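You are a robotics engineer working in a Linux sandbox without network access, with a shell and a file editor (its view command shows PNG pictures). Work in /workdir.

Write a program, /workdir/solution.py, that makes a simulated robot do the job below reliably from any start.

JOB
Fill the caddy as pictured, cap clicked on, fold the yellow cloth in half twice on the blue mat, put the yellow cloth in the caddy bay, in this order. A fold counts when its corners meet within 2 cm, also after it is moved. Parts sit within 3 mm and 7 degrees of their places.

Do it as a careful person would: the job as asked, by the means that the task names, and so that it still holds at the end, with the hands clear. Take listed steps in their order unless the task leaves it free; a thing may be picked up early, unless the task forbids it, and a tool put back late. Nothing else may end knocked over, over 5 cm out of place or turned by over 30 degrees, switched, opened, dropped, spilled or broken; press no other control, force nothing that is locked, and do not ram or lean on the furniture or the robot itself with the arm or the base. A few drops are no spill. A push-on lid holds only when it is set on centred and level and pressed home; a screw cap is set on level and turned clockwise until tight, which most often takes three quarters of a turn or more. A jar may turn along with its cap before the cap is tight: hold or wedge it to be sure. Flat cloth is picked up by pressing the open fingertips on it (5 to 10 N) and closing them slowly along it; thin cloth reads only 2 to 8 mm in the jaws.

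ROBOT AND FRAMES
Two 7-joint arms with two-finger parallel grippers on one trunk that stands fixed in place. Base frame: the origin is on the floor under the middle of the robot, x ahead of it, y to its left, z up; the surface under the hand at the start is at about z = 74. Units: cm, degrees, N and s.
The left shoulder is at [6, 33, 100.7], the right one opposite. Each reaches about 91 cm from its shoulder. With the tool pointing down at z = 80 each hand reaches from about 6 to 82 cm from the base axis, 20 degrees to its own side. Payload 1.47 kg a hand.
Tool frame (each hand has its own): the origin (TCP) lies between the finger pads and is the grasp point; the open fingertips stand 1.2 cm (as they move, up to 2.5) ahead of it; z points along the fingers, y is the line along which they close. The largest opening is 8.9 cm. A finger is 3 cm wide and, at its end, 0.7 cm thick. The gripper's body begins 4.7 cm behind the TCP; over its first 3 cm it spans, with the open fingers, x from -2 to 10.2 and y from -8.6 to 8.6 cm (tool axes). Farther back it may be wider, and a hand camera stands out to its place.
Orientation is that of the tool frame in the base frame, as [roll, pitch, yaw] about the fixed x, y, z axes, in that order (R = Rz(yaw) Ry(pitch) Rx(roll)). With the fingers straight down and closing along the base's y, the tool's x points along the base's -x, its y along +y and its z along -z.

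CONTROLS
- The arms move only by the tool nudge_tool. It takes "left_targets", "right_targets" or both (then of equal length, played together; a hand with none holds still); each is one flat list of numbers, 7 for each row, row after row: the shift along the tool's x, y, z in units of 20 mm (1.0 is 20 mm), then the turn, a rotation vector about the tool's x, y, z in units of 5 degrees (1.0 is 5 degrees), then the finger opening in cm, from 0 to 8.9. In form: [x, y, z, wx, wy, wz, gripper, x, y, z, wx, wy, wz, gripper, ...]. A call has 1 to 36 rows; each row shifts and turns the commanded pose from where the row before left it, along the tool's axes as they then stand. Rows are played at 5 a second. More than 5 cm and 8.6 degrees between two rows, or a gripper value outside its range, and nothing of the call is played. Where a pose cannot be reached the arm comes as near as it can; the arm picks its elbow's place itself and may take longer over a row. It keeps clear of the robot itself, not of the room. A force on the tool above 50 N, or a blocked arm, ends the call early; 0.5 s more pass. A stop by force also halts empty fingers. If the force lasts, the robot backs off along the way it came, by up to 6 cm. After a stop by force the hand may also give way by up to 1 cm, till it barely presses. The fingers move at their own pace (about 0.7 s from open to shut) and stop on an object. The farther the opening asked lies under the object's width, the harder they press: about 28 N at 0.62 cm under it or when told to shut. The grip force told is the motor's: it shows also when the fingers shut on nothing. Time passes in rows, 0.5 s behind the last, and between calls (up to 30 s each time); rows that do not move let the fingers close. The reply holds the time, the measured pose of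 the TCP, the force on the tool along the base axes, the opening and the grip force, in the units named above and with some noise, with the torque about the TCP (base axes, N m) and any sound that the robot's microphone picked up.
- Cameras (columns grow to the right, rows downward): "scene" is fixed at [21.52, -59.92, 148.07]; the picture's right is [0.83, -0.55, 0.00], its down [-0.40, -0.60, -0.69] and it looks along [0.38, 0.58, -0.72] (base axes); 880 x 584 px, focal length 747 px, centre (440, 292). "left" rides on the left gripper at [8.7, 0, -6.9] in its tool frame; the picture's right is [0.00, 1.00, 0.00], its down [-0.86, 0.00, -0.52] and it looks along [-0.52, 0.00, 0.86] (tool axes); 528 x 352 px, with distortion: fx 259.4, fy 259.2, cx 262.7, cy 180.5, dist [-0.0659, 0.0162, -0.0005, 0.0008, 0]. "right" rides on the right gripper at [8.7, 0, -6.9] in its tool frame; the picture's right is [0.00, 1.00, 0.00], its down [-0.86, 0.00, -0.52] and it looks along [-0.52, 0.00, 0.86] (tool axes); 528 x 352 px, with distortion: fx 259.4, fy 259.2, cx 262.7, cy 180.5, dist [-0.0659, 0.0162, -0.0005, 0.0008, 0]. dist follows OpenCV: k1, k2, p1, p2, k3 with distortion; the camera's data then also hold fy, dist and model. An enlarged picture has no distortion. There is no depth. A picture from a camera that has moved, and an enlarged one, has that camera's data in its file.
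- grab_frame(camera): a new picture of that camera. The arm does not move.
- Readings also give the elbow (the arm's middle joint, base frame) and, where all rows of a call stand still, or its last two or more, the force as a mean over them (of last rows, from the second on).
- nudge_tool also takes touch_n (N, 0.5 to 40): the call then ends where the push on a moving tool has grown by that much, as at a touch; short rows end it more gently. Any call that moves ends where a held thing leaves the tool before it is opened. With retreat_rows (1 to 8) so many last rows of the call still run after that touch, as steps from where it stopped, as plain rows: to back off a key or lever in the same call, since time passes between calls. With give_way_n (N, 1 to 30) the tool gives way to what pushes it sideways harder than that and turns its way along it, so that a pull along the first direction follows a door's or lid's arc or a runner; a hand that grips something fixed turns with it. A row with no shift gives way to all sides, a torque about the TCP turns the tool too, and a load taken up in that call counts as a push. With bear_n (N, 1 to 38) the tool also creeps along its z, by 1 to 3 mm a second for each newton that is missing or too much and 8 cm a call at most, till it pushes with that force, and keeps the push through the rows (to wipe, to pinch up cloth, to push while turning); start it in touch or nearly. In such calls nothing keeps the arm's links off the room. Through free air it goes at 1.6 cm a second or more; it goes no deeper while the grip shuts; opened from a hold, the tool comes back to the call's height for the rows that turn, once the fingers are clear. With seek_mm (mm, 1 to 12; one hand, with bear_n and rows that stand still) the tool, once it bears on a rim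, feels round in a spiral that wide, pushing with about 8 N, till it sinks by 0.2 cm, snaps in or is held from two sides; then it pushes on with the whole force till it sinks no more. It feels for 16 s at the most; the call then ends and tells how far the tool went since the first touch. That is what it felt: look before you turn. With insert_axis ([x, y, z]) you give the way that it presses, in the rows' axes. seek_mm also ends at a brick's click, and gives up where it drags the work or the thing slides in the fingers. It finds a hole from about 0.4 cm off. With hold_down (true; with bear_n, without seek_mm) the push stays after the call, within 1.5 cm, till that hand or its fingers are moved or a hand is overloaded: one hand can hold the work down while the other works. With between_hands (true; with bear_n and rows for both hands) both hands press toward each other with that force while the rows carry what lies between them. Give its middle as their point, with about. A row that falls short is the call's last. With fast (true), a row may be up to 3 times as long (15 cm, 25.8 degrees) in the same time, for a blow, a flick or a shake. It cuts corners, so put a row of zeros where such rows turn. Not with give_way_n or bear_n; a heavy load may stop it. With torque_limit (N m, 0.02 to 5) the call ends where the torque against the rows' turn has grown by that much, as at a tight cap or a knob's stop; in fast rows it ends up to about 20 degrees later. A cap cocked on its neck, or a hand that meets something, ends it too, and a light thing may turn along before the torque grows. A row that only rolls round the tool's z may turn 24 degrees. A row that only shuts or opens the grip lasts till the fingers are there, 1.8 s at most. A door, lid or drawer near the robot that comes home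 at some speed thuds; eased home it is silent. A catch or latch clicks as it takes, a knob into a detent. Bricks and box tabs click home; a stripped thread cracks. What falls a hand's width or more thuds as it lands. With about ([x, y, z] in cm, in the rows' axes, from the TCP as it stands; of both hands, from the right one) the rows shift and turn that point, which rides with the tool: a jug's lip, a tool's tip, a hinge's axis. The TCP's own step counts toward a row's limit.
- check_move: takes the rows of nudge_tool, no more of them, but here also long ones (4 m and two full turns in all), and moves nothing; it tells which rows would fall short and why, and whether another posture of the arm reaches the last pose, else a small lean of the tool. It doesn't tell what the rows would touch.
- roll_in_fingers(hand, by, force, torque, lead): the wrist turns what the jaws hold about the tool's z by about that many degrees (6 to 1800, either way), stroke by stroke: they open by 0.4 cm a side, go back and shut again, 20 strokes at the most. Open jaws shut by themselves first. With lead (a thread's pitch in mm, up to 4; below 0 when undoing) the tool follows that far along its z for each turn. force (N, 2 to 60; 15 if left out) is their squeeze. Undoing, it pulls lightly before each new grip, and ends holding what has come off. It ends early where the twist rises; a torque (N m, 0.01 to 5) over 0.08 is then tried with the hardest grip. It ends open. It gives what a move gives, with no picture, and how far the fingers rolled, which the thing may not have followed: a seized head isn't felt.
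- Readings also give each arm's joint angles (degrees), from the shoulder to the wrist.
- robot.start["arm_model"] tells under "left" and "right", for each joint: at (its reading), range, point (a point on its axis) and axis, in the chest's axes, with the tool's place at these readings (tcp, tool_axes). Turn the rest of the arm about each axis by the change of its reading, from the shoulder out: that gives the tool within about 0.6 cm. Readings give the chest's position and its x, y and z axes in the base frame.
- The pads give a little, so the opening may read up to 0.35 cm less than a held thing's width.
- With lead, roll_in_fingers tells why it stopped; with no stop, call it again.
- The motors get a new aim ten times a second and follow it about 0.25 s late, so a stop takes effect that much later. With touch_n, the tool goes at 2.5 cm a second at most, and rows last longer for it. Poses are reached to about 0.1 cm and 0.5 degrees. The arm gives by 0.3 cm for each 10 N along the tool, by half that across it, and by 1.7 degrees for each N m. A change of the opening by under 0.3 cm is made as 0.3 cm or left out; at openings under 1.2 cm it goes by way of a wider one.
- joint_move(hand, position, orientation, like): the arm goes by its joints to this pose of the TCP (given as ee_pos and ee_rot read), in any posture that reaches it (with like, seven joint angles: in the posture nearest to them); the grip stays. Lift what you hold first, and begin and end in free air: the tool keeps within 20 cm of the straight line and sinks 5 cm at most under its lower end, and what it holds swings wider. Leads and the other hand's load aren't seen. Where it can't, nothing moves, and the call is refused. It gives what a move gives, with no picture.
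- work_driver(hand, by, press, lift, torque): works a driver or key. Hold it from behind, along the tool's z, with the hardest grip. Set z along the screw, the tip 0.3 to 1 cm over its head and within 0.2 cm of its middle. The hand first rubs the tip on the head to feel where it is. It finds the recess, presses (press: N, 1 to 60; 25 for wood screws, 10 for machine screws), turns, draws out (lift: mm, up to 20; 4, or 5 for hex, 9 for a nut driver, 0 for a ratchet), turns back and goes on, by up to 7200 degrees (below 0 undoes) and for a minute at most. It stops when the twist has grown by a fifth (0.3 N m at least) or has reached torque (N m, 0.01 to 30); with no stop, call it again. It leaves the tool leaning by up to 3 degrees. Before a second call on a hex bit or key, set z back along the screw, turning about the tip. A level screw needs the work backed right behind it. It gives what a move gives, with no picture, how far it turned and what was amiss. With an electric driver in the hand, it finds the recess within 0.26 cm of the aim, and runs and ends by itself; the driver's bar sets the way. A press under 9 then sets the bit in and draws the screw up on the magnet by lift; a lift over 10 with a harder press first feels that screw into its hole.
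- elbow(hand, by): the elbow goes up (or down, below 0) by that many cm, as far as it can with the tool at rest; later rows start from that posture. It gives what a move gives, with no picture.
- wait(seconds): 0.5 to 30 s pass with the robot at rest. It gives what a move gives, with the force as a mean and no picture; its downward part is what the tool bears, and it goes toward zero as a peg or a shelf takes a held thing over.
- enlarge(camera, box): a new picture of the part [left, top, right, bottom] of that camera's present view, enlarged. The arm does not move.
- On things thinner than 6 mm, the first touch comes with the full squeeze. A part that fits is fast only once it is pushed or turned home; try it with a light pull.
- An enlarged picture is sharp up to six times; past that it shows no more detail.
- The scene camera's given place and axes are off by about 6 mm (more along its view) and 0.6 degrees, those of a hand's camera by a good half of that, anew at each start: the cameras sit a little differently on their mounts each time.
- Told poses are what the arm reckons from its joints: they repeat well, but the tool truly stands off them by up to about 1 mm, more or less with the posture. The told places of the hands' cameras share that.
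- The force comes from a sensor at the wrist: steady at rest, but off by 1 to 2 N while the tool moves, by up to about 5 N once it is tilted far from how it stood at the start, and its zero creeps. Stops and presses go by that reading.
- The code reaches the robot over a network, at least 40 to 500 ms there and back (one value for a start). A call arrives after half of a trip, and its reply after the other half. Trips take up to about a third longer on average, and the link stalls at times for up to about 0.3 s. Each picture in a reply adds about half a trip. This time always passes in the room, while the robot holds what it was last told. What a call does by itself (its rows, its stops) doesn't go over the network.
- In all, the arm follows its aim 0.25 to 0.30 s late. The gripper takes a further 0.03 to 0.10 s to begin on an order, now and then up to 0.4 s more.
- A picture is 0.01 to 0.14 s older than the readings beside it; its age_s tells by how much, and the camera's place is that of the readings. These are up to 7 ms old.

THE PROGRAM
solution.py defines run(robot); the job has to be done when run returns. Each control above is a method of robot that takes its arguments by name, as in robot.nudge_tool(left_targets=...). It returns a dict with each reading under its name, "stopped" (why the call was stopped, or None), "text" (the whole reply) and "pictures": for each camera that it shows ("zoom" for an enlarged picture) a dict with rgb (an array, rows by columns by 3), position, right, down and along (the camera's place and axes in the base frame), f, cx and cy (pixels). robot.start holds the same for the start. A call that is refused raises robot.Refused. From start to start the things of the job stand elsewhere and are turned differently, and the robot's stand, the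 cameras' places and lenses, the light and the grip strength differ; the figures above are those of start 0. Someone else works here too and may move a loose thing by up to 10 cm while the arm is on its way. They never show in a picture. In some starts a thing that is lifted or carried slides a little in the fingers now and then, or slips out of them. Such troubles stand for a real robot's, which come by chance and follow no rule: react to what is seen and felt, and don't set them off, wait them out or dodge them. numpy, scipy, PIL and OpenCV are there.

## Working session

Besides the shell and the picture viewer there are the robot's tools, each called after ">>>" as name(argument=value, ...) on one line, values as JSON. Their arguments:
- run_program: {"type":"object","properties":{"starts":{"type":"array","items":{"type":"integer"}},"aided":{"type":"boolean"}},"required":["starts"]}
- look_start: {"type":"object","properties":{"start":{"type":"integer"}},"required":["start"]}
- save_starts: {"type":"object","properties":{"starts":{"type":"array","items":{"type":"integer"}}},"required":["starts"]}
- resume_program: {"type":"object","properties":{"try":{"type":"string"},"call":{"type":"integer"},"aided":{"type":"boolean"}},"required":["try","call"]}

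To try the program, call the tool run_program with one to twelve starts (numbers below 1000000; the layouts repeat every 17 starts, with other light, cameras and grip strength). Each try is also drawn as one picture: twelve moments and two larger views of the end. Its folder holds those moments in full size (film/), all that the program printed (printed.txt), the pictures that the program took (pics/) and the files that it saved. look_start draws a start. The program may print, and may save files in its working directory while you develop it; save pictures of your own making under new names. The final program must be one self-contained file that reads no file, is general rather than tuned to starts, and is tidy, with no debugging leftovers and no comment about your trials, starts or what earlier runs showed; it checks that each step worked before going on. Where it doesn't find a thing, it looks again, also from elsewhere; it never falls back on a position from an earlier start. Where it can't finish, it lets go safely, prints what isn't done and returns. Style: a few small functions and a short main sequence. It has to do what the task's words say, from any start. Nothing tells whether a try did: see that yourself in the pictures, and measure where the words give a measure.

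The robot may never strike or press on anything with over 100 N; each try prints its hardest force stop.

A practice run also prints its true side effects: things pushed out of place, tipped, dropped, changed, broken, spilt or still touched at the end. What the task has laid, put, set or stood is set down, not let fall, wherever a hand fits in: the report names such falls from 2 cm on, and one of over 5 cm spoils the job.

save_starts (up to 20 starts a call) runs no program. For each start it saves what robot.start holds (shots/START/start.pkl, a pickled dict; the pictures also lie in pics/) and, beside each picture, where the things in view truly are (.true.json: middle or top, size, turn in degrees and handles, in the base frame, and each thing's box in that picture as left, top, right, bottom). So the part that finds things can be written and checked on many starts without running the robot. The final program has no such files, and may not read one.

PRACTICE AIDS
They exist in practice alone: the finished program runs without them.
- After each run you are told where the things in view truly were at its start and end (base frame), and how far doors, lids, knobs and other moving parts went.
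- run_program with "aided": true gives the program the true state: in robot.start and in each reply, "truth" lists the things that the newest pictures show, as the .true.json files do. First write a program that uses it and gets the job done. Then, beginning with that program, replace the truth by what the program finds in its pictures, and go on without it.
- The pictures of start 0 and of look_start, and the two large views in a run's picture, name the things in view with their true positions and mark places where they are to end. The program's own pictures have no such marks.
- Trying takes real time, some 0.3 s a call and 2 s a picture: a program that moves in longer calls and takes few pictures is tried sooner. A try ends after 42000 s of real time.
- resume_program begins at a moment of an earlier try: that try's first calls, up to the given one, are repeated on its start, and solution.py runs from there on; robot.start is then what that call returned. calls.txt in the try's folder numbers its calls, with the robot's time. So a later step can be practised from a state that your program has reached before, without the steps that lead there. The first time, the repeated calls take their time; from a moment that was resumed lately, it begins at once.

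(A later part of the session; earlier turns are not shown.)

>>> run_program(starts=[22,24,26,28,30,31,8,11,16,3,12,15], aided=true)

```text
start 22: the program ran to its end; ended at 253 s after 115 calls; force stops 0; side effects: cc cap is still touched; picture: runs/043_start22/film.png
truly, at the start (base frame, cm): white caddy middle [64.8, -13.2, 75.3], turned -93.0 degrees; screen spray middle [43.5, -29.3, 79.3], turned 145.0 degrees; dust brush middle [46.2, -22.3, 78.4], turned -58.0 degrees; swab tube middle [50.5, -27.7, 78.0], turned -115.0 degrees; cleaning putty pot middle [44.9, -10.1, 76.1], turned -86.0 degrees; spray cap middle [44.2, -16.3, 75.4], turned 38.0 degrees; yellow cloth middle [63.6, 51.4, 75.7], its own corners [[68.3, 56.6, 74.4], [60.3, 53.8, 74.1], [55.4, 42.1, 74.6], [74.6, 50.2, 74.1]], 27% lying open; blue mat top [60.2, 18.5, 74.1], turned -90.0 degrees; caddy bay top [61.3, -13.0, 74.4], turned -93.0 degrees; caddy leaflet middle [89.8, 16.5, 87.3], turned -90.0 degrees; white charging lead middle [52.6, -36.5, 74.2]
truly, at the end (base frame, cm): white caddy middle [64.8, -13.1, 75.3], turned -93.0 degrees; screen spray middle [74.8, -6.4, 79.7], turned -179.0 degrees; dust brush middle [74.5, -10.9, 78.8], turned -25.0 degrees; swab tube middle [74.3, -14.8, 78.4], turned -47.0 degrees; cleaning putty pot middle [74.1, -20.1, 76.5], turned 175.0 degrees; spray cap middle [74.8, -6.4, 84.2], turned 47.0 degrees; yellow cloth middle [63.6, 51.4, 75.7], its own corners [[68.3, 56.6, 74.4], [60.3, 53.8, 74.1], [55.4, 42.1, 74.6], [74.6, 50.2, 74.1]], 27% lying open; blue mat top [60.2, 18.5, 74.1], turned -90.0 degrees; caddy leaflet middle [89.8, 16.5, 87.3], turned -90.0 degrees; marker pen middle [24.0, 68.6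, 86.9], turned 5.0 degrees; blue cased phone middle [78.2, -35.1, 78.9], turned -90.0 degrees; wide white plug middle [64.0, -33.8, 74.4], turned -90.0 degrees; slim white plug middle [64.0, -39.2, 74.4], turned -90.0 degrees; white charging lead middle [52.6, -36.5, 74.2]; red cased phone middle [78.2, -45.5, 78.9], turned -90.0 degrees; desk fan speed dial middle [20.8, 82.2, 90.7], turned to 0.0 degrees (shut 0.0, open 120.0)
truly, parts that move: desk fan speed dial turns from 0 (shut) to 120 (open) degrees: 0 at the start, 0 to 0 on the way, 0 at the end; desk fan vanes turns from 0 (shut) to 180 (open) degrees: 0 at the start, 0 to 0 on the way, 0 at the end

start 24: the program ran to its end; ended at 199 s after 116 calls; force stops 0; side effects: none; picture: runs/043_start24/film.png
truly, at the start (base frame, cm): white caddy middle [57.5, -23.6, 75.3], turned 90.0 degrees; screen spray middle [67.4, -9.0, 79.3], turned 37.0 degrees; dust brush middle [39.4, -22.4, 78.4], turned -72.0 degrees; swab tube middle [38.8, -27.5, 78.0], turned -95.0 degrees; cleaning putty pot middle [38.6, -12.6, 76.1], turned -159.0 degrees; spray cap middle [40.1, -34.3, 75.4], turned -26.0 degrees; yellow cloth middle [59.1, 39.0, 75.7], its own corners [[60.0, 46.1, 74.2], [54.9, 39.1, 74.1], [58.1, 26.1, 74.2], [68.3, 43.5, 74.1]], 26% lying open; blue mat top [55.2, 13.5, 74.1], turned -90.0 degrees; caddy bay top [61.0, -23.6, 74.4], turned 90.0 degrees; white charging lead middle [47.6, -41.5, 74.2]; wide white plug middle [59.0, -38.8, 74.4], turned -90.0 degrees; slim white plug middle [59.0, -44.2, 74.4], turned -90.0 degrees
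truly, at the end (base frame, cm): white caddy middle [57.6, -23.5, 75.3], turned 90.0 degrees; screen spray middle [48.1, -30.7, 79.7], turned 40.0 degrees; dust brush middle [48.0, -26.1, 78.8], turned -31.0 degrees; swab tube middle [48.0, -22.4, 78.4], turned -79.0 degrees; cleaning putty pot middle [48.0, -17.0, 76.5], turned 167.0 degrees; spray cap middle [48.1, -30.7, 84.0], turned -110.0 degrees; yellow cloth middle [59.1, 39.0, 75.7], its own corners [[60.0, 46.1, 74.2], [54.9, 39.1, 74.1], [58.1, 26.1, 74.2], [68.3, 43.5, 74.1]], 26% lying open; blue mat top [55.2, 13.5, 74.1], turned -90.0 degrees; caddy bay top [61.1, -23.5, 74.4], turned 90.0 degrees; white charging lead middle [47.6, -41.5, 74.2]; wide white plug middle [59.0, -38.8, 74.4], turned -90.0 degrees; slim white plug middle [59.0, -44.2, 74.4], turned -90.0 degrees; marker pen middle [19.0, 63.6, 86.9], turned 5.0 degrees; blue cased phone middle [73.2, -40.1, 78.9], turned -90.0 degrees; wide black plug middle [59.0, -49.8, 74.4], turned -90.0 degrees; black charging lead middle [47.6, -52.5, 74.2]
truly, parts that move: desk fan speed dial turns from 0 (shut) to 120 (open) degrees: 0 at the start, 0 to 0 on the way, 0 at the end

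start 26: the program ran to its end; ended at 277 s after 129 calls; force stops 0; side effects: none; picture: runs/043_start26/film.png
truly, at the start (base frame, cm): white caddy middle [53.7, -9.4, 75.4], turned 176.0 degrees; screen spray middle [39.8, -29.0, 79.3], turned 63.0 degrees; dust brush middle [37.0, -15.8, 78.4], turned -107.0 degrees; swab tube middle [35.9, -22.1, 78.0], turned -57.0 degrees; cleaning putty pot middle [35.2, -10.5, 76.1], turned -87.0 degrees; spray cap middle [55.8, -30.6, 75.4], turned 45.0 degrees; yellow cloth middle [47.3, 41.6, 75.9], its own corners [[52.0, 47.0, 74.1], [44.3, 44.3, 74.1], [40.1, 30.7, 75.1], [58.0, 41.9, 74.1]], 25% lying open; blue mat top [50.2, 13.5, 74.1], turned -90.0 degrees; caddy bay top [53.9, -5.9, 74.6], turned 176.0 degrees; caddy leaflet middle [78.8, 11.8, 87.3], turned -90.0 degrees
truly, at the end (base frame, cm): white caddy middle [53.6, -9.4, 75.4], turned 176.0 degrees; screen spray middle [60.0, -19.6, 79.7], turned 42.0 degrees; dust brush middle [55.5, -19.2, 78.8], turned -172.0 degrees; swab tube middle [51.6, -18.9, 78.4], turned -119.0 degrees; cleaning putty pot middle [46.3, -18.5, 76.5], turned -106.0 degrees; spray cap middle [60.0, -19.6, 84.1], turned 158.0 degrees; yellow cloth middle [47.3, 41.6, 75.9], its own corners [[52.0, 47.0, 74.1], [44.3, 44.3, 74.1], [40.1, 30.7, 75.1], [58.0, 41.9, 74.1]], 25% lying open; blue mat top [50.2, 13.5, 74.1], turned -90.0 degrees; caddy bay top [53.9, -5.9, 74.6], turned 176.0 degrees; blue cased phone middle [68.2, -40.1, 78.9], turned -90.0 degrees; wide white plug middle [54.0, -38.8, 74.4], turned -90.0 degrees; marker pen middle [14.0, 63.6, 86.9], turned 5.0 degrees; slim white plug middle [54.0, -44.2, 74.4], turned -90.0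 degrees; caddy leaflet middle [78.8, 11.8, 87.3], turned -90.0 degrees; white charging lead middle [42.6, -41.5, 74.2]; red cased phone middle [68.2, -50.5, 78.9], turned -90.0 degrees
truly, parts that move: desk fan speed dial turns from 0 (shut) to 120 (open) degrees: 0 at the start, 0 to 0 on the way, 0 at the end

start 28: the program ran to its end; ended at 426 s after 190 calls; force stops 0; side effects: none; picture: runs/043_start28/film.png
truly, at the start (base frame, cm): white caddy middle [74.7, -28.3, 75.3], turned -90.0 degrees; screen spray middle [62.8, -43.4, 79.3], turned -25.0 degrees; dust brush middle [56.2, -32.0, 78.4], turned -90.0 degrees; swab tube middle [53.4, -27.6, 78.0], turned 25.0 degrees; cleaning putty pot middle [55.0, -21.2, 76.1], turned -150.0 degrees; spray cap middle [55.0, -37.2, 75.4], turned -67.0 degrees; yellow cloth middle [73.0, 25.7, 75.7], its own corners [[73.8, 33.2, 74.1], [68.7, 26.3, 74.1], [68.9, 14.8, 74.2], [82.0, 29.2, 74.1]], 26% lying open; blue mat top [70.2, 3.5, 74.1], turned -90.0 degrees; caddy bay top [71.2, -28.3, 74.4], turned -90.0 degrees; white charging lead middle [62.6, -51.5, 74.2]; wide white plug middle [74.0, -48.8, 74.4], turned -90.0 degrees
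truly, at the end (base frame, cm): white caddy middle [75.2, -27.7, 75.3], turned -92.0 degrees; screen spray middle [85.1, -21.0, 79.7], turned -46.0 degrees; dust brush middle [84.8, -25.5, 78.8], turned -76.0 degrees; swab tube middle [84.8, -29.4, 78.4], turned 70.0 degrees; cleaning putty pot middle [84.5, -34.7, 76.5], turned -41.0 degrees; spray cap middle [70.8, -29.7, 75.7], turned -72.0 degrees; yellow cloth middle [73.0, 25.7, 75.7], its own corners [[73.8, 33.2, 74.1], [68.7, 26.3, 74.1], [68.9, 14.8, 74.2], [82.0, 29.2, 74.1]], 26% lying open; blue mat top [70.2, 3.5, 74.1], turned -90.0 degrees; caddy bay top [71.7, -27.6, 74.4], turned -92.0 degrees; marker pen middle [34.0, 53.6, 86.9], turned 5.0 degrees; wide white plug middle [74.0, -48.8, 74.4], turned -90.0 degrees; desk fan speed dial middle [30.8, 67.2, 90.7], turned to 0.0 degrees (shut 0.0, open 120.0); desk fan vanes middle [31.3, 70.0, 112.5], turned to 0.0 degrees (shut 0.0, open 180.0); white charging lead middle [62.6, -51.5, 74.2]; blue cased phone middle [88.2, -50.1, 78.9], turned -90.0 degrees; slim white plug middle [74.0, -54.2, 74.4], turned -90.0 degrees
truly, parts that move: desk fan speed dial turns from 0 (shut) to 120 (open) degrees: 0 at the start, 0 to 0 on the way, 0 at the end; desk fan vanes turns from 0 (shut) to 180 (open) degrees: 0 at the start, 0 to 0 on the way, 0 at the end

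start 30: the program ran to its end; ended at 203 s after 109 calls; force stops 0; side effects: cc cap is still touched; picture: runs/043_start30/film.png
truly, at the start (base frame, cm): white caddy middle [65.5, -16.8, 75.4], turned -175.0 degrees; screen spray middle [47.9, -36.8, 79.3], turned -136.0 degrees; dust brush middle [54.2, -34.5, 78.4], turned -116.0 degrees; swab tube middle [50.0, -19.3, 78.0], turned 7.0 degrees; cleaning putty pot middle [43.5, -14.7, 76.1], turned 47.0 degrees; spray cap middle [68.0, -37.7, 75.4], turned -49.0 degrees; yellow cloth middle [55.9, 35.5, 75.9], its own corners [[59.7, 40.3, 74.2], [51.3, 35.4, 74.2], [48.6, 26.2, 74.5], [67.0, 35.5, 74.1]], 26% lying open; blue mat top [60.2, 8.5, 74.1], turned -90.0 degrees; caddy bay top [65.2, -13.3, 74.5], turned -175.0 degrees; white charging lead middle [52.6, -46.5, 74.2]; wide white plug middle [64.0, -43.8, 74.4], turned -90.0 degrees
truly, at the end (base frame, cm): white caddy middle [65.6, -16.7, 75.4], turned -175.0 degrees; screen spray middle [73.5, -25.7, 79.7], turned -146.0 degrees; dust brush middle [69.0, -26.1, 78.8], turned -137.0 degrees; swab tube middle [65.1, -26.4, 78.4], turned -24.0 degrees; cleaning putty pot middle [59.8, -26.8, 76.5], turned 68.0 degrees; spray cap middle [73.5, -25.7, 84.2], turned 31.0 degrees; yellow cloth middle [55.9, 35.5, 75.9], its own corners [[59.7, 40.3, 74.2], [51.3, 35.4, 74.2], [48.6, 26.2, 74.5], [67.0, 35.5, 74.1]], 26% lying open; blue mat top [60.2, 8.5, 74.1], turned -90.0 degrees; caddy bay top [65.3, -13.2, 74.5], turned -175.0 degrees; blue cased phone middle [78.2, -45.1, 78.9], turned -90.0 degrees; marker pen middle [24.0, 58.6, 86.9], turned 5.0 degrees; wide white plug middle [64.0, -43.8, 74.4], turned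 -90.0 degrees; slim white plug middle [64.0, -49.2, 74.4], turned -90.0 degrees; red cased phone middle [78.2, -55.5, 78.9], turned -90.0 degrees; desk fan speed dial middle [20.8, 72.2, 90.7], turned to 0.0 degrees (shut 0.0, open 120.0); desk fan vanes middle [21.3, 75.0, 112.5], turned to 0.0 degrees (shut 0.0, open 180.0)
truly, parts that move: desk fan speed dial turns from 0 (shut) to 120 (open) degrees: 0 at the start, 0 to 0 on the way, 0 at the end; desk fan vanes turns from 0 (shut) to 180 (open) degrees: 0 at the start, 0 to 0 on the way, 0 at the end

start 31: the program ran to its end; ended at 241 s after 118 calls; force stops 0; side effects: cc cap is still touched; picture: runs/043_start31/film.png
truly, at the start (base frame, cm): white caddy middle [74.7, -18.3, 75.3], turned -90.0 degrees; screen spray middle [72.1, -32.1, 79.3], turned -104.0 degrees; dust brush middle [54.4, -22.4, 78.4], turned -67.0 degrees; swab tube middle [55.6, -17.7, 78.0], turned -111.0 degrees; cleaning putty pot middle [55.2, -10.3, 76.1], turned -42.0 degrees; spray cap middle [57.3, -30.6, 75.4], turned -116.0 degrees; yellow cloth middle [66.6, 41.5, 75.8], its own corners [[69.8, 47.5, 74.5], [62.2, 43.2, 74.1], [60.1, 30.7, 76.1], [78.1, 41.8, 74.2]], 27% lying open; blue mat top [70.2, 13.5, 74.1], turned -90.0 degrees; caddy bay top [71.2, -18.3, 74.4], turned -90.0 degrees; white charging lead middle [62.6, -41.5, 74.2]; wide white plug middle [74.0, -38.8, 74.4], turned -90.0 degrees; black charging lead middle [62.6, -52.5, 74.2]; wide black plug middle [74.0, -49.8, 74.4], turned -90.0 degrees
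truly, at the end (base frame, cm): white caddy middle [74.7, -18.2, 75.3], turned -90.0 degrees; screen spray middle [84.3, -11.0, 79.7], turned -129.0 degrees; dust brush middle [84.3, -15.6, 78.8], turned -66.0 degrees; swab tube middle [84.4, -19.4, 78.4], turned 11.0 degrees; cleaning putty pot middle [84.3, -24.8, 76.5], turned 0.0 degrees; spray cap middle [84.3, -11.0, 84.1], turned -150.0 degrees; yellow cloth middle [66.6, 41.5, 75.8], its own corners [[69.8, 47.5, 74.5], [62.2, 43.2, 74.1], [60.1, 30.7, 76.1], [78.1, 41.8, 74.2]], 27% lying open; blue mat top [70.2, 13.5, 74.1], turned -90.0 degrees; caddy bay top [71.2, -18.2, 74.4], turned -90.0 degrees; caddy leaflet middle [99.8, 11.5, 87.3], turned -90.0 degrees; blue cased phone middle [88.2, -40.1, 78.9], turned -90.0 degrees; wide white plug middle [74.0, -38.8, 74.4], turned -90.0 degrees; slim white plug middle [74.0, -44.2, 74.4], turned -90.0 degrees; white charging lead middle [62.6, -41.5, 74.2]; red cased phone middle [88.2, -50.5, 78.9], turned -90.0 degrees; wide black plug middle [74.0, -49.8, 74.4], turned -90.0 degrees

start 8: the program ran to its end; ended at 222 s after 111 calls; force stops 0; side effects: cc cap is still touched; picture: runs/043_start8/film.png
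truly, at the start (base frame, cm): white caddy middle [74.5, -17.4, 75.4], turned -172.0 degrees; screen spray middle [60.0, -42.5, 79.3], turned 134.0 degrees; dust brush middle [56.6, -29.3, 78.4], turned -128.0 degrees; swab tube middle [53.4, -40.6, 78.0], turned -23.0 degrees; cleaning putty pot middle [58.9, -19.3, 76.1], turned -179.0 degrees; spray cap middle [83.0, -37.7, 75.4], turned 76.0 degrees; yellow cloth middle [74.4, 23.8, 75.7], its own corners [[79.6, 29.6, 74.7], [70.9, 26.5, 74.1], [64.3, 13.8, 74.2], [85.1, 21.1, 74.2]], 29% lying open; blue mat top [70.2, 3.5, 74.1], turned -90.0 degrees; caddy bay top [74.0, -13.9, 74.6], turned -172.0 degrees; white charging lead middle [62.6, -51.5, 74.2]; wide white plug middle [74.0, -48.8, 74.4], turned -90.0 degrees
truly, at the end (base frame, cm): white caddy middle [74.6, -17.4, 75.4], turned -172.0 degrees; screen spray middle [83.0, -26.0, 79.8], turned 136.0 degrees; dust brush middle [78.5, -26.6, 78.9], turned -146.0 degrees; swab tube middle [74.7, -27.2, 78.4], turned 1.0 degrees; cleaning putty pot middle [69.4, -27.9, 76.5], turned 172.0 degrees; spray cap middle [83.0, -26.0, 84.2], turned 113.0 degrees; yellow cloth middle [74.4, 23.8, 75.7], its own corners [[79.6, 29.6, 74.7], [70.9, 26.5, 74.1], [64.3, 13.8, 74.2], [85.1, 21.1, 74.2]], 29% lying open; blue mat top [70.2, 3.5, 74.1], turned -90.0 degrees; caddy bay top [74.1, -13.9, 74.6], turned -172.0 degrees; blue cased phone middle [88.2, -50.1, 78.9], turned -90.0 degrees; wide white plug middle [74.0, -48.8, 74.4], turned -90.0 degrees; caddy leaflet middle [99.9, 1.4, 87.3], turned -90.0 degrees; slim white plug middle [74.0, -54.2, 74.4], turned -90.0 degrees; white charging lead middle [62.6, -51.5, 74.2]; red cased phone middle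 [88.2, -60.5, 78.9], turned -90.0 degrees; wide black plug middle [74.0, -59.8, 74.4], turned -90.0 degrees

start 11: the program ran to its end; ended at 141 s after 66 calls; force stops 0; side effects: none; picture: runs/043_start11/film.png
truly, at the start (base frame, cm): white caddy middle [74.7, -28.3, 75.3], turned -90.0 degrees; screen spray middle [62.8, -43.4, 79.3], turned -25.0 degrees; dust brush middle [56.2, -32.0, 78.4], turned -90.0 degrees; swab tube middle [53.4, -27.6, 78.0], turned 25.0 degrees; cleaning putty pot middle [55.0, -21.2, 76.1], turned -150.0 degrees; spray cap middle [55.0, -37.2, 75.4], turned -67.0 degrees; yellow cloth middle [73.0, 25.7, 75.7], its own corners [[73.8, 33.2, 74.1], [68.7, 26.3, 74.1], [68.9, 14.8, 74.2], [82.0, 29.2, 74.1]], 26% lying open; blue mat top [70.2, 3.5, 74.1], turned -90.0 degrees; caddy bay top [71.2, -28.3, 74.4], turned -90.0 degrees; white charging lead middle [62.6, -51.5, 74.2]; wide white plug middle [74.0, -48.8, 74.4], turned -90.0 degrees; marker pen middle [34.0, 53.6, 86.9], turned 5.0 degrees; slim white plug middle [74.0, -54.2, 74.4], turned -90.0 degrees
truly, at the end (base frame, cm): white caddy middle [74.7, -28.3, 75.3], turned -90.0 degrees; screen spray middle [62.8, -43.4, 79.3], turned -25.0 degrees; dust brush middle [84.3, -25.7, 78.8], turned -76.0 degrees; swab tube middle [84.3, -29.5, 78.4], turned 70.0 degrees; cleaning putty pot middle [84.4, -34.9, 76.5], turned -45.0 degrees; spray cap middle [55.0, -37.2, 75.4], turned -67.0 degrees; yellow cloth middle [73.0, 25.7, 75.7], its own corners [[73.8, 33.2, 74.1], [68.7, 26.3, 74.1], [68.9, 14.8, 74.2], [82.0, 29.2, 74.1]], 26% lying open; blue mat top [70.2, 3.5, 74.1], turned -90.0 degrees; caddy bay top [71.2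, -28.3, 74.4], turned -90.0 degrees; marker pen middle [34.0, 53.6, 86.9], turned 5.0 degrees; desk fan speed dial middle [30.8, 67.2, 90.7], turned to 0.0 degrees (shut 0.0, open 120.0); blue cased phone middle [88.2, -50.1, 78.9], turned -90.0 degrees; ink pad middle [15.0, 58.6, 86.8], turned 0.0 degrees; desk fan middle [32.1, 74.1, 105.9], turned -10.0 degrees; wide white plug middle [74.0, -48.8, 74.4], turned -90.0 degrees; caddy leaflet middle [100.2, 2.1, 87.3], turned -90.0 degrees
truly, parts that move: desk fan speed dial turns from 0 (shut) to 120 (open) degrees: 0 at the start, 0 to 0 on the way, 0 at the end

start 16: the program ran to its end; ended at 227 s after 115 calls; force stops 0; side effects: none; picture: runs/043_start16/film.png
truly, at the start (base frame, cm): white caddy middle [67.2, -6.1, 75.4], turned -1.0 degrees; screen spray middle [49.5, -29.3, 79.3], turned -112.0 degrees; dust brush middle [43.5, -14.9, 78.4], turned -113.0 degrees; swab tube middle [49.6, -15.7, 78.0], turned 63.0 degrees; cleaning putty pot middle [47.7, -4.4, 76.1], turned -67.0 degrees; spray cap middle [64.8, -27.1, 75.4], turned 135.0 degrees; yellow cloth middle [61.5, 50.0, 75.7], its own corners [[63.6, 56.7, 74.1], [58.1, 50.5, 74.1], [56.8, 38.8, 74.3], [72.3, 53.2, 74.1]], 26% lying open; blue mat top [60.2, 18.5, 74.1], turned -90.0 degrees; caddy bay top [67.1, -9.6, 74.5], turned -1.0 degrees; white charging lead middle [52.6, -36.5, 74.2]; caddy leaflet middle [89.8, 16.5, 87.3], turned -90.0 degrees; wide white plug middle [64.0, -33.8, 74.4], turned -90.0 degrees; slim white plug middle [64.0, -39.2, 74.4], turned -90.0 degrees; black charging lead middle [52.6, -47.5, 74.2]
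truly, at the end (base frame, cm): white caddy middle [67.2, -6.0, 75.4], turned -1.0 degrees; screen spray middle [60.3, 3.7, 79.9], turned -132.0 degrees; dust brush middle [64.9, 3.6, 79.0], turned -167.0 degrees; swab tube middle [68.7, 3.6, 78.6], turned 71.0 degrees; cleaning putty pot middle [74.0, 3.4, 76.7], turned -42.0 degrees; spray cap middle [60.3, 3.7, 84.2], turned 167.0 degrees; yellow cloth middle [61.5, 50.0, 75.7], its own corners [[63.6, 56.7, 74.1], [58.1, 50.5, 74.1], [56.8, 38.8, 74.3], [72.3, 53.2, 74.1]], 26% lying open; blue mat top [60.2, 18.5, 74.1], turned -90.0 degrees; caddy bay top [67.2, -9.5, 74.5], turned -1.0 degrees; marker pen middle [24.0, 68.6, 86.9], turned 5.0 degrees; caddy leaflet middle [89.8, 16.5, 87.3], turned -90.0 degrees; desk fan speed dial middle [20.9, 82.2, 90.7], turned to 0.0 degrees (shut 0.0, open 120.0); ink pad middle [5.0, 73.6, 86.8], turned 0.0 degrees
truly, parts that move: desk fan speed dial turns from 0 (shut) to 120 (open) degrees: 0 at the start, 0 to 0 on the way, 0 at the end

start 3: the program ran to its end; ended at 250 s after 124 calls; force stops 0; side effects: none; picture: runs/043_start3/film.png
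truly, at the start (base frame, cm): white caddy middle [47.9, -19.4, 75.3], turned -88.0 degrees; screen spray middle [35.5, -35.0, 79.3], turned -30.0 degrees; dust brush middle [31.2, -22.0, 78.4], turned -90.0 degrees; swab tube middle [29.4, -14.8, 78.0], turned -55.0 degrees; cleaning putty pot middle [28.9, -27.8, 76.1], turned -117.0 degrees; spray cap middle [43.3, -35.9, 75.4], turned 68.0 degrees; yellow cloth middle [48.3, 37.9, 75.4], its own corners [[53.7, 42.8, 74.1], [44.8, 40.5, 74.1], [37.4, 30.2, 74.2], [58.9, 34.9, 74.1]], 29% lying open; blue mat top [45.2, 13.5, 74.1], turned -90.0 degrees; caddy bay top [44.4, -19.5, 74.4], turned -88.0 degrees; wide white plug middle [49.0, -38.8, 74.4], turned -90.0 degrees; white charging lead middle [37.6, -41.5, 74.2]; blue cased phone middle [63.2, -40.1, 78.9], turned -90.0 degrees; slim white plug middle [49.0, -44.2, 74.4], turned -90.0 degrees; caddy leaflet middle [74.9, 12.5, 87.3], turned -91.0 degrees; wide black plug middle [49.0, -49.8, 74.4], turned -90.0 degrees; black charging lead middle [37.6, -52.5, 74.2]
truly, at the end (base frame, cm): white caddy middle [47.9, -19.4, 75.3], turned -88.0 degrees; screen spray middle [57.2, -11.9, 79.7], turned 18.0 degrees; dust brush middle [57.4, -16.4, 78.8], turned -56.0 degrees; swab tube middle [57.6, -20.3, 78.4], turned -48.0 degrees; cleaning putty pot middle [57.7, -25.6, 76.5], turned -152.0 degrees; spray cap middle [57.2, -11.9, 84.0], turned 105.0 degrees; yellow cloth middle [48.3, 37.9, 75.4], its own corners [[53.7, 42.8, 74.1], [44.8, 40.5, 74.1], [37.4, 30.2, 74.2], [58.9, 34.9, 74.1]], 29% lying open; blue mat top [45.2, 13.5, 74.1], turned -90.0 degrees; caddy bay top [44.4, -19.5, 74.4], turned -88.0 degrees; caddy leaflet middle [74.9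, 12.5, 87.3], turned -91.0 degrees; blue cased phone middle [63.2, -40.1, 78.9], turned -90.0 degrees; wide white plug middle [49.0, -38.8, 74.4], turned -90.0 degrees; slim white plug middle [49.0, -44.2, 74.4], turned -90.0 degrees; white charging lead middle [37.6, -41.5, 74.2]; red cased phone middle [63.2, -50.5, 78.9], turned -90.0 degrees

start 12: the program ran to its end; ended at 239 s after 108 calls; force stops 0; side effects: none; picture: runs/043_start12/film.png
truly, at the start (base frame, cm): white caddy middle [63.4, -15.2, 75.4], turned -14.0 degrees; screen spray middle [48.7, -37.6, 79.3], turned -39.0 degrees; dust brush middle [46.2, -32.0, 78.4], turned -116.0 degrees; swab tube middle [56.0, -39.3, 78.0], turned 64.0 degrees; cleaning putty pot middle [46.5, -14.3, 76.1], turned 7.0 degrees; spray cap middle [41.6, -35.9, 75.4], turned 101.0 degrees; yellow cloth middle [66.9, 32.5, 75.8], its own corners [[68.9, 39.8, 74.8], [63.6, 32.9, 74.1], [62.6, 21.4, 74.2], [76.7, 35.1, 74.1]], 24% lying open; blue mat top [60.2, 8.5, 74.1], turned -90.0 degrees; caddy bay top [62.5, -18.6, 74.5], turned -14.0 degrees; white charging lead middle [52.6, -46.5, 74.2]; wide white plug middle [64.0, -43.8, 74.4], turned -90.0 degrees
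truly, at the end (base frame, cm): white caddy middle [63.3, -15.2, 75.4], turned -14.0 degrees; screen spray middle [58.7, -4.3, 79.8], turned -53.0 degrees; dust brush middle [63.0, -5.3, 79.0], turned 148.0 degrees; swab tube middle [66.8, -6.2, 78.6], turned 95.0 degrees; cleaning putty pot middle [71.9, -7.5, 76.6], turned -6.0 degrees; spray cap middle [58.7, -4.3, 84.2], turned 94.0 degrees; yellow cloth middle [66.9, 32.5, 75.8], its own corners [[68.9, 39.8, 74.8], [63.6, 32.9, 74.1], [62.6, 21.4, 74.2], [76.7, 35.1, 74.1]], 24% lying open; blue mat top [60.2, 8.5, 74.1], turned -90.0 degrees; caddy bay top [62.5, -18.6, 74.5], turned -14.0 degrees; marker pen middle [24.0, 58.6, 86.9], turned 5.0 degrees; desk fan speed dial middle [20.8, 72.2, 90.7], turned to 0.0 degrees (shut 0.0, open 120.0); desk fan vanes middle [21.3, 75.0, 112.5], turned to 0.0 degrees (shut 0.0, open 180.0); caddy leaflet middle [88.9, 8.8, 87.3], turned -90.0 degrees; desk fan middle [22.1, 79.1, 105.9], turned -10.0 degrees; ink pad middle [5.0, 63.6, 86.8], turned 0.0 degrees
truly, parts that move: desk fan speed dial turns from 0 (shut) to 120 (open) degrees: 0 at the start, 0 to 0 on the way, 0 at the end; desk fan vanes turns from 0 (shut) to 180 (open) degrees: 0 at the start, 0 to 0 on the way, 0 at the end

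start 15: the program ran to its end; ended at 197 s after 104 calls; force stops 0; side effects: cc cap is still touched; picture: runs/043_start15/film.png
truly, at the start (base frame, cm): white caddy middle [65.8, -14.7, 75.4], turned 13.0 degrees; screen spray middle [43.6, -28.9, 79.3], turned -91.0 degrees; dust brush middle [50.4, -21.9, 78.4], turned -83.0 degrees; swab tube middle [45.2, -23.3, 78.0], turned -54.0 degrees; cleaning putty pot middle [49.2, -14.3, 76.1], turned -86.0 degrees; spray cap middle [56.1, -32.8, 75.4], turned -178.0 degrees; yellow cloth middle [56.0, 41.0, 75.6], its own corners [[58.7, 47.7, 74.1], [52.3, 41.8, 74.1], [51.3, 30.1, 74.2], [66.3, 43.1, 74.1]], 25% lying open; blue mat top [60.2, 13.5, 74.1], turned -90.0 degrees; caddy bay top [66.6, -18.1, 74.5], turned 13.0 degrees; white charging lead middle [52.6, -41.5, 74.2]; wide white plug middle [64.0, -38.8, 74.4], turned -90.0 degrees; slim white plug middle [64.0, -44.2, 74.4], turned -90.0 degrees
truly, at the end (base frame, cm): white caddy middle [65.8, -14.6, 75.4], turned 13.0 degrees; screen spray middle [56.8, -6.9, 79.8], turned -97.0 degrees; dust brush middle [61.2, -5.9, 79.0], turned -108.0 degrees; swab tube middle [65.0, -5.0, 78.6], turned -75.0 degrees; cleaning putty pot middle [70.1, -3.8, 76.7], turned -85.0 degrees; spray cap middle [56.9, -6.9, 84.3], turned -154.0 degrees; yellow cloth middle [56.0, 41.0, 75.6], its own corners [[58.7, 47.7, 74.1], [52.3, 41.8, 74.1], [51.3, 30.1, 74.2], [66.3, 43.1, 74.1]], 25% lying open; blue mat top [60.2, 13.5, 74.1], turned -90.0 degrees; caddy bay top [66.6, -18.0, 74.5], turned 13.0 degrees; marker pen middle [24.0, 63.6, 86.9], turned 5.0 degrees; wide white plug middle [64.0, -38.8, 74.4], turned -90.0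 degrees; desk fan speed dial middle [20.8, 77.2, 90.7], turned to 0.0 degrees (shut 0.0, open 120.0); white charging lead middle [52.6, -41.5, 74.2]; desk fan vanes middle [21.3, 80.0, 112.5], turned to 0.0 degrees (shut 0.0, open 180.0); caddy leaflet middle [89.6, 14.6, 87.3], turned -89.0 degrees; ink pad middle [5.0, 68.6, 86.8], turned 0.0 degrees
truly, parts that move: desk fan speed dial turns from 0 (shut) to 120 (open) degrees: 0 at the start, 0 to 0 on the way, 0 at the end; desk fan vanes turns from 0 (shut) to 180 (open) degrees: 0 at the start, 0 to 0 on the way, 0 at the end
```

```bash
cd /workdir; for k in 22 24 26 28 30 31 8 11 16 3 12 15; do echo "=== $k"; tail -n 9 runs/043_start$k/log.txt | cut -c1-220; done
```

```text
=== 22
LOCATE spray cap [(1.3, array([ 45.47, -24.81,  74.  ]), 0), (1.19, array([ 44.72, -23.62,  75.3 ]), -62), (1.26, array([ 45.43, -24.89,  74.  ]), 0), (1.19, array([ 44.41, -23.89,  75.3 ]), -38)] [[45.5, -24.9, 75.4], 3
  held 2.6 [ 0.07 -0.04  0.01] [0.2 0.  0.1]
OVER True [ 64.82 -13.02 -92.74  -0.55   0.68] [[64.8, -13.1, 75.3], -93.0, 0] [[74.8, -6.3, 91.1], 47.0, 0] [74.86 -6.47 92.98]
  down [0.01 0.06 0.78] [ 0.1 -0.2  0.3] True
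   !! 243.6 stopped in row 2 (right hand): it sank and bears again, or is held from two sides; the commanded pose is now t
  seek [ 0.04 -0.03 -0.16] stopped in row 2 (right hand): it sank and bears again, or is held from two sides; the commanded pose is now the measured one 243.6
  press [74.96 -6.32 86.08] [-2.4 -1.5 14.4] False [[74.9, -6.3, 84.1], 47.0, 1]
  press [74.99 -6.32 86.07] [-3.  -2.1 14.8] False [[74.9, -6.3, 84.1], 47.0, 1]
END Refused('45 is not a number from 0.5 to 40')
=== 24
PLAN spray cap (0.96, Grasp(yaw=147.78871645877916, lean=array([-0.,  0.]))) (1.14, Grasp(yaw=63.0130581317363, lean=array([0., 0.]))) 3.3
LOCATE spray cap [(1.23, array([ 40.12, -34.31,  74.  ]), 0), (1.18, array([ 39.57, -35.58,  75.3 ]), 71), (1.26, array([ 40.04, -34.35,  74.  ]), 0), (1.17, array([ 41.06, -35.29,  75.3 ]), 132)] [[40.1, -34.3, 75.4], -
  held 2.6 [0.01 0.   0.08] [0.1 0.  0.1]
OVER True [ 57.71 -23.68  89.71  -0.05  -0.39] [[57.6, -23.5, 75.3], 90.0, 0] [[47.9, -30.7, 91.0], -111.0, 0] [ 48.04 -30.78  93.  ]
  down [ 0.04 -0.03  0.06] [0.1 0.1 1.2] True
   !! 195.8 heard: snap
  press [ 48.32 -30.75  85.74] [-6.   0.6 19.1] True [[48.3, -30.7, 84.0], -110.0, 1]
SEATED spray cap 1.25 [0.02 0.06 0.  ] [ 48.12 -30.72  82.74] [[48.1, -30.7, 84.0], -110.0, 0] 198.9
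DONE
=== 26
  held 2.57 [0.   0.04 0.01] [-0.1 -0.2 -0.1]
OVER True [ 53.62  -9.5  175.65  -0.04  -0.88] [[53.6, -9.4, 75.4], 176.0, 1] [[60.1, -19.5, 91.3], 158.0, 0] [ 60.12 -19.57  92.94]
  down [-0.   -0.06  0.74] [-0.2 -0.6 -0.3] True
   !! 268.7 stopped in row 2 (right hand): it sank and bears again, or is held from two sides; the commanded pose is now t
  seek [ 0.12 -0.02 -0.17] stopped in row 2 (right hand): it sank and bears again, or is held from two sides; the commanded pose is now the measured one 268.7
   !! 270.9 heard: snap
  press [ 60.32 -19.55  85.74] [-6.  -2.4 18.9] True [[60.3, -19.4, 84.1], 158.0, 2]
SEATED spray cap 1.27 [ 0.   -0.02  0.  ] [ 60.04 -19.61  82.74] [[60.0, -19.6, 84.1], 158.0, 1] 275.8
DONE
=== 28
  note spray cap [1.21 1.27] [ 69.56 -30.2   75.7 ] [0.94 0.35 0.  ] [[70.8, -29.7, 75.7], -72.0, 90]
LOCATE spray cap [(1.11, array([ 70.51, -29.26,  74.4 ]), 0), (1.28, array([ 69.46, -30.17,  75.7 ]), 19), (1.25, array([ 70.81, -29.76,  74.4 ]), 0), (1.23, array([ 71.27, -31.33,  75.7 ]), 118)] [[70.8, -29.7, 75.7], -
  note spray cap [1.19 1.06] [ 70.72 -29.64  74.4 ] [0. 0. 1.] [[70.8, -29.7, 75.7], -72.0, 90]
PLAN spray cap (0.85, Grasp(yaw=32.971805988104585, lean=array([29.36, 19.05]))) (0.83, Grasp(yaw=28.638757131651545, lean=array([30.72, 16.77]))) 3.3
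LOCATE spray cap [(1.13, array([ 70.86, -30.2 ,  74.4 ]), 0), (1.29, array([ 69.47, -30.17,  75.7 ]), 18), (1.26, array([ 70.8 , -29.72,  74.4 ]), 0), (1.25, array([ 70.86, -31.03,  75.7 ]), 102)] [[70.8, -29.7, 75.7], -
  note spray cap [1.28 1.19] [ 70.92 -29.7   74.4 ] [0. 0. 1.] [[70.8, -29.7, 75.7], -72.0, 90]
PLAN spray cap (0.85, Grasp(yaw=32.908489415227685, lean=array([29.38, 19.02]))) (0.83, Grasp(yaw=28.646068735416122, lean=array([30.72, 16.78]))) 3.3
LOCATE spray cap [(1.16, array([ 70.88, -30.24,  74.4 ]), 0), (1.29, array([ 72.12, -29.27,  75.7 ]), -160), (1.26, array([ 70.78, -29.72,  74.4 ]), 0), (1.28, array([ 70.93, -31.13,  75.7 ]), 107)] [[70.8, -29.7, 75.7],
END Stuck('the spray cap is not in its place')
=== 30
LOCATE spray cap [(1.22, array([ 68.  , -37.59,  74.  ]), 0), (1.15, array([ 66.94, -38.46,  75.3 ]), 34), (1.2, array([ 68.08, -37.59,  74.  ]), 0), (1.14, array([ 66.99, -36.75,  75.3 ]), -32)] [[68.0, -37.7, 75.4], -4
  held 2.6 [ 0.04  0.11 -0.03] [-0.1  0.4  0.7]
OVER True [  65.62  -16.61 -175.26    0.25   -1.24] [[65.6, -16.7, 75.4], -175.0, 0] [[73.4, -25.6, 91.3], 32.0, 1] [ 73.38 -25.67  93.15]
  down [ 0.01 -0.01  0.98] [-0.1 -0.3  1.2] True
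   !! 194.5 stopped in row 2 (right hand): it sank and bears again, or is held from two sides; the commanded pose is now t
  seek [0.17 0.04 0.07] stopped in row 2 (right hand): it sank and bears again, or is held from two sides; the commanded pose is now the measured one 194.5
  press [ 73.87 -25.57  86.07] [-4.2 -1.  16. ] False [[73.9, -25.5, 84.2], 31.0, 0]
  press [ 73.9  -25.58  86.07] [-4.1 -1.3 17. ] False [[74.0, -25.5, 84.2], 31.0, 0]
END Refused('45 is not a number from 0.5 to 40')
=== 31
  note spray cap [1.27 1.21] [ 55.54 -21.86  74.  ] [0. 0. 1.] [[55.7, -22.0, 75.4], -120.0, 0]
PLAN spray cap (0.85, Grasp(yaw=42.66978294945313, lean=array([25.73, 23.72]))) (0.7899999999999999, Grasp(yaw=15.759984036345458, lean=array([33.68,  9.51]))) 3.3
LOCATE spray cap [(1.24, array([ 55.62, -21.94,  74.  ]), 0), (1.18, array([ 54.59, -21.02,  75.3 ]), -38), (1.26, array([ 55.56, -22.  ,  74.  ]), 0), (1.17, array([ 54.8 , -23.16,  75.3 ]), 63)] [[55.7, -22.0, 75.4], -
  held 2.55 [0.02 0.02 0.11] [-0.3  0.6  2.6]
OVER True [ 74.58 -18.2  -89.8   -0.3   -0.45] [[74.7, -18.2, 75.3], -90.0, 0] [[84.1, -10.7, 91.2], -146.0, 0] [ 84.18 -10.79  93.15]
  down [ 0.09 -0.01  0.01] [-0.1 -0.2  4.8] False
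  press [ 84.28 -11.05  86.06] [-2.1 -1.  11.2] False [[84.3, -11.0, 84.1], -146.0, 1]
  press [ 84.28 -11.05  86.06] [-1.7 -0.9 11.1] False [[84.3, -11.0, 84.1], -146.0, 1]
END Refused('45 is not a number from 0.5 to 40')
=== 8
PLAN spray cap (0.8399999999999999, Grasp(yaw=-3.4459875218613627, lean=array([29.95, -1.8 ]))) (0.8999999999999999, Grasp(yaw=35.30481260923957, lean=array([24.48, 17.34]))) 3.3
LOCATE spray cap [(1.3, array([ 83.05, -37.66,  74.  ]), 0), (1.18, array([ 84.22, -38.52,  75.3 ]), 153), (1.3, array([ 83.01, -37.72,  74.  ]), 0), (1.13, array([ 83.46, -39.05,  75.3 ]), 113)] [[83.0, -37.7, 75.4], 76
  held 2.56 [ 0.04 -0.05 -0.02] [ 0.8  0.1 -0.4]
OVER True [  74.57  -17.47 -171.64    0.01   -2.02] [[74.6, -17.4, 75.4], -172.0, 1] [[82.9, -25.9, 91.2], 114.0, 0] [ 82.9  -25.96  93.01]
  down [0.04 0.02 0.89] [ 0.1 -0.5 -0.8] True
  seek [ 0.15 -0.04 -0.05] None 214.3
  press [ 83.34 -25.91  86.02] [-2.6 -0.5 15.3] False [[83.3, -25.9, 84.2], 114.0, 1]
  press [ 83.34 -25.9   86.02] [-2.4 -0.7 15.4] False [[83.3, -25.9, 84.2], 114.0, 1]
END Refused('45 is not a number from 0.5 to 40')
=== 11
  down [ 0.04 -0.02 -0.04] [-0.8 -0.6  0.7] True
SEATED swab tube 1.19 [-0.08  0.12  0.  ] [ 84.29 -29.52  74.45] [[84.3, -29.5, 78.4], 70.0, 0] 107.3
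  note dust brush [1.27 0.74] [ 56.17 -31.95  74.  ] [0. 0. 1.] [[56.2, -32.0, 78.4], -90.0, 0]
PLAN dust brush (0.7999999999999999, Grasp(yaw=31.203455012121136, lean=array([34.21, 20.72]))) (-0.1069870960312812, Grasp(yaw=45.40590589885178, lean=array([28.08, 28.48]))) 9
LOCATE dust brush [(1.3, array([ 56.17, -31.95,  74.  ]), 0), (0.75, array([ 57.7 , -34.02,  75.05]), 125), (1.29, array([ 56.17, -31.97,  74.  ]), 0), (0.83, array([ 58.15, -30.91,  75.05]), -152)] [[56.2, -32.0, 78.4],
  held 2.05 [ 0.05  0.02 -0.01] [-1.3 -1.   0.7]
OVER True [ 74.7  -28.25 -89.97  -0.4   -0.17] [[74.7, -28.3, 75.3], -90.0, 0] [[84.4, -25.7, 88.6], -76.0, 0] [ 84.43 -25.66  93.16]
  down [ 0.06  0.   -0.06] [-1.1 -0.6  0.8] True
END Refused('row 1 steps farther than a row can; nothing moved')
=== 16
  held 2.55 [0.01 0.05 0.02] [-0.1  0.5  0.4]
OVER True [67.27 -5.99 -1.16 -0.54  0.64] [[67.2, -6.0, 75.4], -1.0, 0] [[60.4, 3.7, 91.2], 167.0, 1] [60.43  3.71 92.98]
  down [0.05 0.1  0.88] [-0.4  0.4  0.7] True
   !! 220.0 stopped in row 2 (right hand): it sank and bears again, or is held from two sides; the commanded pose is now t
  seek [-0.01  0.04 -0.14] stopped in row 2 (right hand): it sank and bears again, or is held from two sides; the commanded pose is now the measured one 220.0
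   !! 221.9 heard: snap
  press [60.45  3.92 85.95] [-3.3 -2.4 16. ] True [[60.5, 3.9, 84.2], 167.0, 1]
SEATED spray cap 1.3 [-0.02  0.06  0.  ] [60.32  3.74 83.  ] [[60.3, 3.7, 84.2], 167.0, 1] 226.6
DONE
=== 3
LOCATE spray cap [(1.22, array([ 43.3 , -35.77,  74.  ]), 0), (1.16, array([ 42.47, -34.66,  75.3 ]), -46), (1.21, array([ 43.26, -35.85,  74.  ]), 0), (1.2, array([ 43.91, -37.41,  75.3 ]), 141)] [[43.3, -35.9, 75.4], 6
  held 2.56 [ 0.04 -0.   -0.01] [-0.5  0.   0.6]
OVER True [ 47.89 -19.33 -87.78  -0.19  -0.2 ] [[47.9, -19.4, 75.3], -88.0, 0] [[57.1, -11.9, 91.0], 105.0, 0] [ 57.14 -11.76  92.91]
  down [0.14 0.05 1.04] [-0.3 -0.2  1.7] True
  seek [ 0.11  0.08 -0.01] None 244.2
   !! 245.8 heard: snap
  press [ 57.41 -11.71  85.84] [-5.1 -1.3 20.5] True [[57.4, -11.8, 84.0], 105.0, 1]
SEATED spray cap 1.3 [0. 0. 0.] [ 57.22 -11.87  82.74] [[57.2, -11.9, 84.0], 105.0, 0] 249.6
DONE
=== 12
PLAN spray cap (1.2, Grasp(yaw=25.311889365347817, lean=array([0., 0.]))) (1.1199999999999999, Grasp(yaw=18.534999398032447, lean=array([0., 0.]))) 3.3
LOCATE spray cap [(1.27, array([ 41.62, -35.86,  74.  ]), 0), (1.2, array([ 41.62, -34.49,  75.3 ]), -98), (1.24, array([ 41.62, -35.9 ,  74.  ]), 0), (1.17, array([ 40.24, -36.31,  75.3 ]), 13)] [[41.6, -35.9, 75.4], 10
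  held 2.52 [ 0.06 -0.02  0.07] [-0.5  0.6  0.3]
OVER True [ 63.33 -15.3  -13.42   0.31  -0.52] [[63.3, -15.3, 75.4], -13.0, 0] [[58.5, -4.2, 91.2], 94.0, 0] [58.66 -4.25 93.16]
  down [0.04 0.01 0.2 ] [-0.5  0.8  1. ] True
   !! 232.8 heard: snap
  press [58.79 -4.22 86.11] [-3.5 -1.9 17.3] True [[58.8, -4.2, 84.2], 94.0, 0]
SEATED spray cap 1.3 [ 0.   -0.02  0.  ] [58.68 -4.32 82.73] [[58.7, -4.3, 84.2], 94.0, 0] 238.3
DONE
=== 15
  note spray cap [1.3  1.11] [ 56.05 -32.86  74.  ] [0. 0. 1.] [[56.1, -32.8, 75.4], -178.0, 0]
PLAN spray cap (1.2, Grasp(yaw=30.158645557306013, lean=array([0., 0.]))) (1.18, Grasp(yaw=47.13241388426265, lean=array([0., 0.]))) 3.3
LOCATE spray cap [(1.25, array([ 56.03, -32.86,  74.  ]), 0), (1.17, array([ 57.37, -32.45,  75.3 ]), -154), (1.22, array([ 56.05, -32.92,  74.  ]), 0), (1.14, array([ 54.74, -33.41,  75.3 ]), 16)] [[56.1, -32.8, 75.4], 
  held 2.6 [ 0.01 -0.03  0.05] [-0.3  0.   0.2]
OVER True [ 65.8  -14.78  12.57  -0.21   0.31] [[65.8, -14.6, 75.4], 13.0, 0] [[56.7, -6.9, 91.0], -157.0, 0] [56.8  -7.04 92.91]
  down [0.02 0.03 0.04] [-0.1 -0.1  0.5] True
  press [56.99 -6.72 85.99] [-2.8 -1.9 16.7] False [[57.0, -6.6, 84.3], -156.0, 2]
  press [57.05 -6.76 85.91] [-3.  -1.8 17.2] False [[57.0, -6.7, 84.3], -155.0, 2]
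END Refused('45 is not a number from 0.5 to 40')
```

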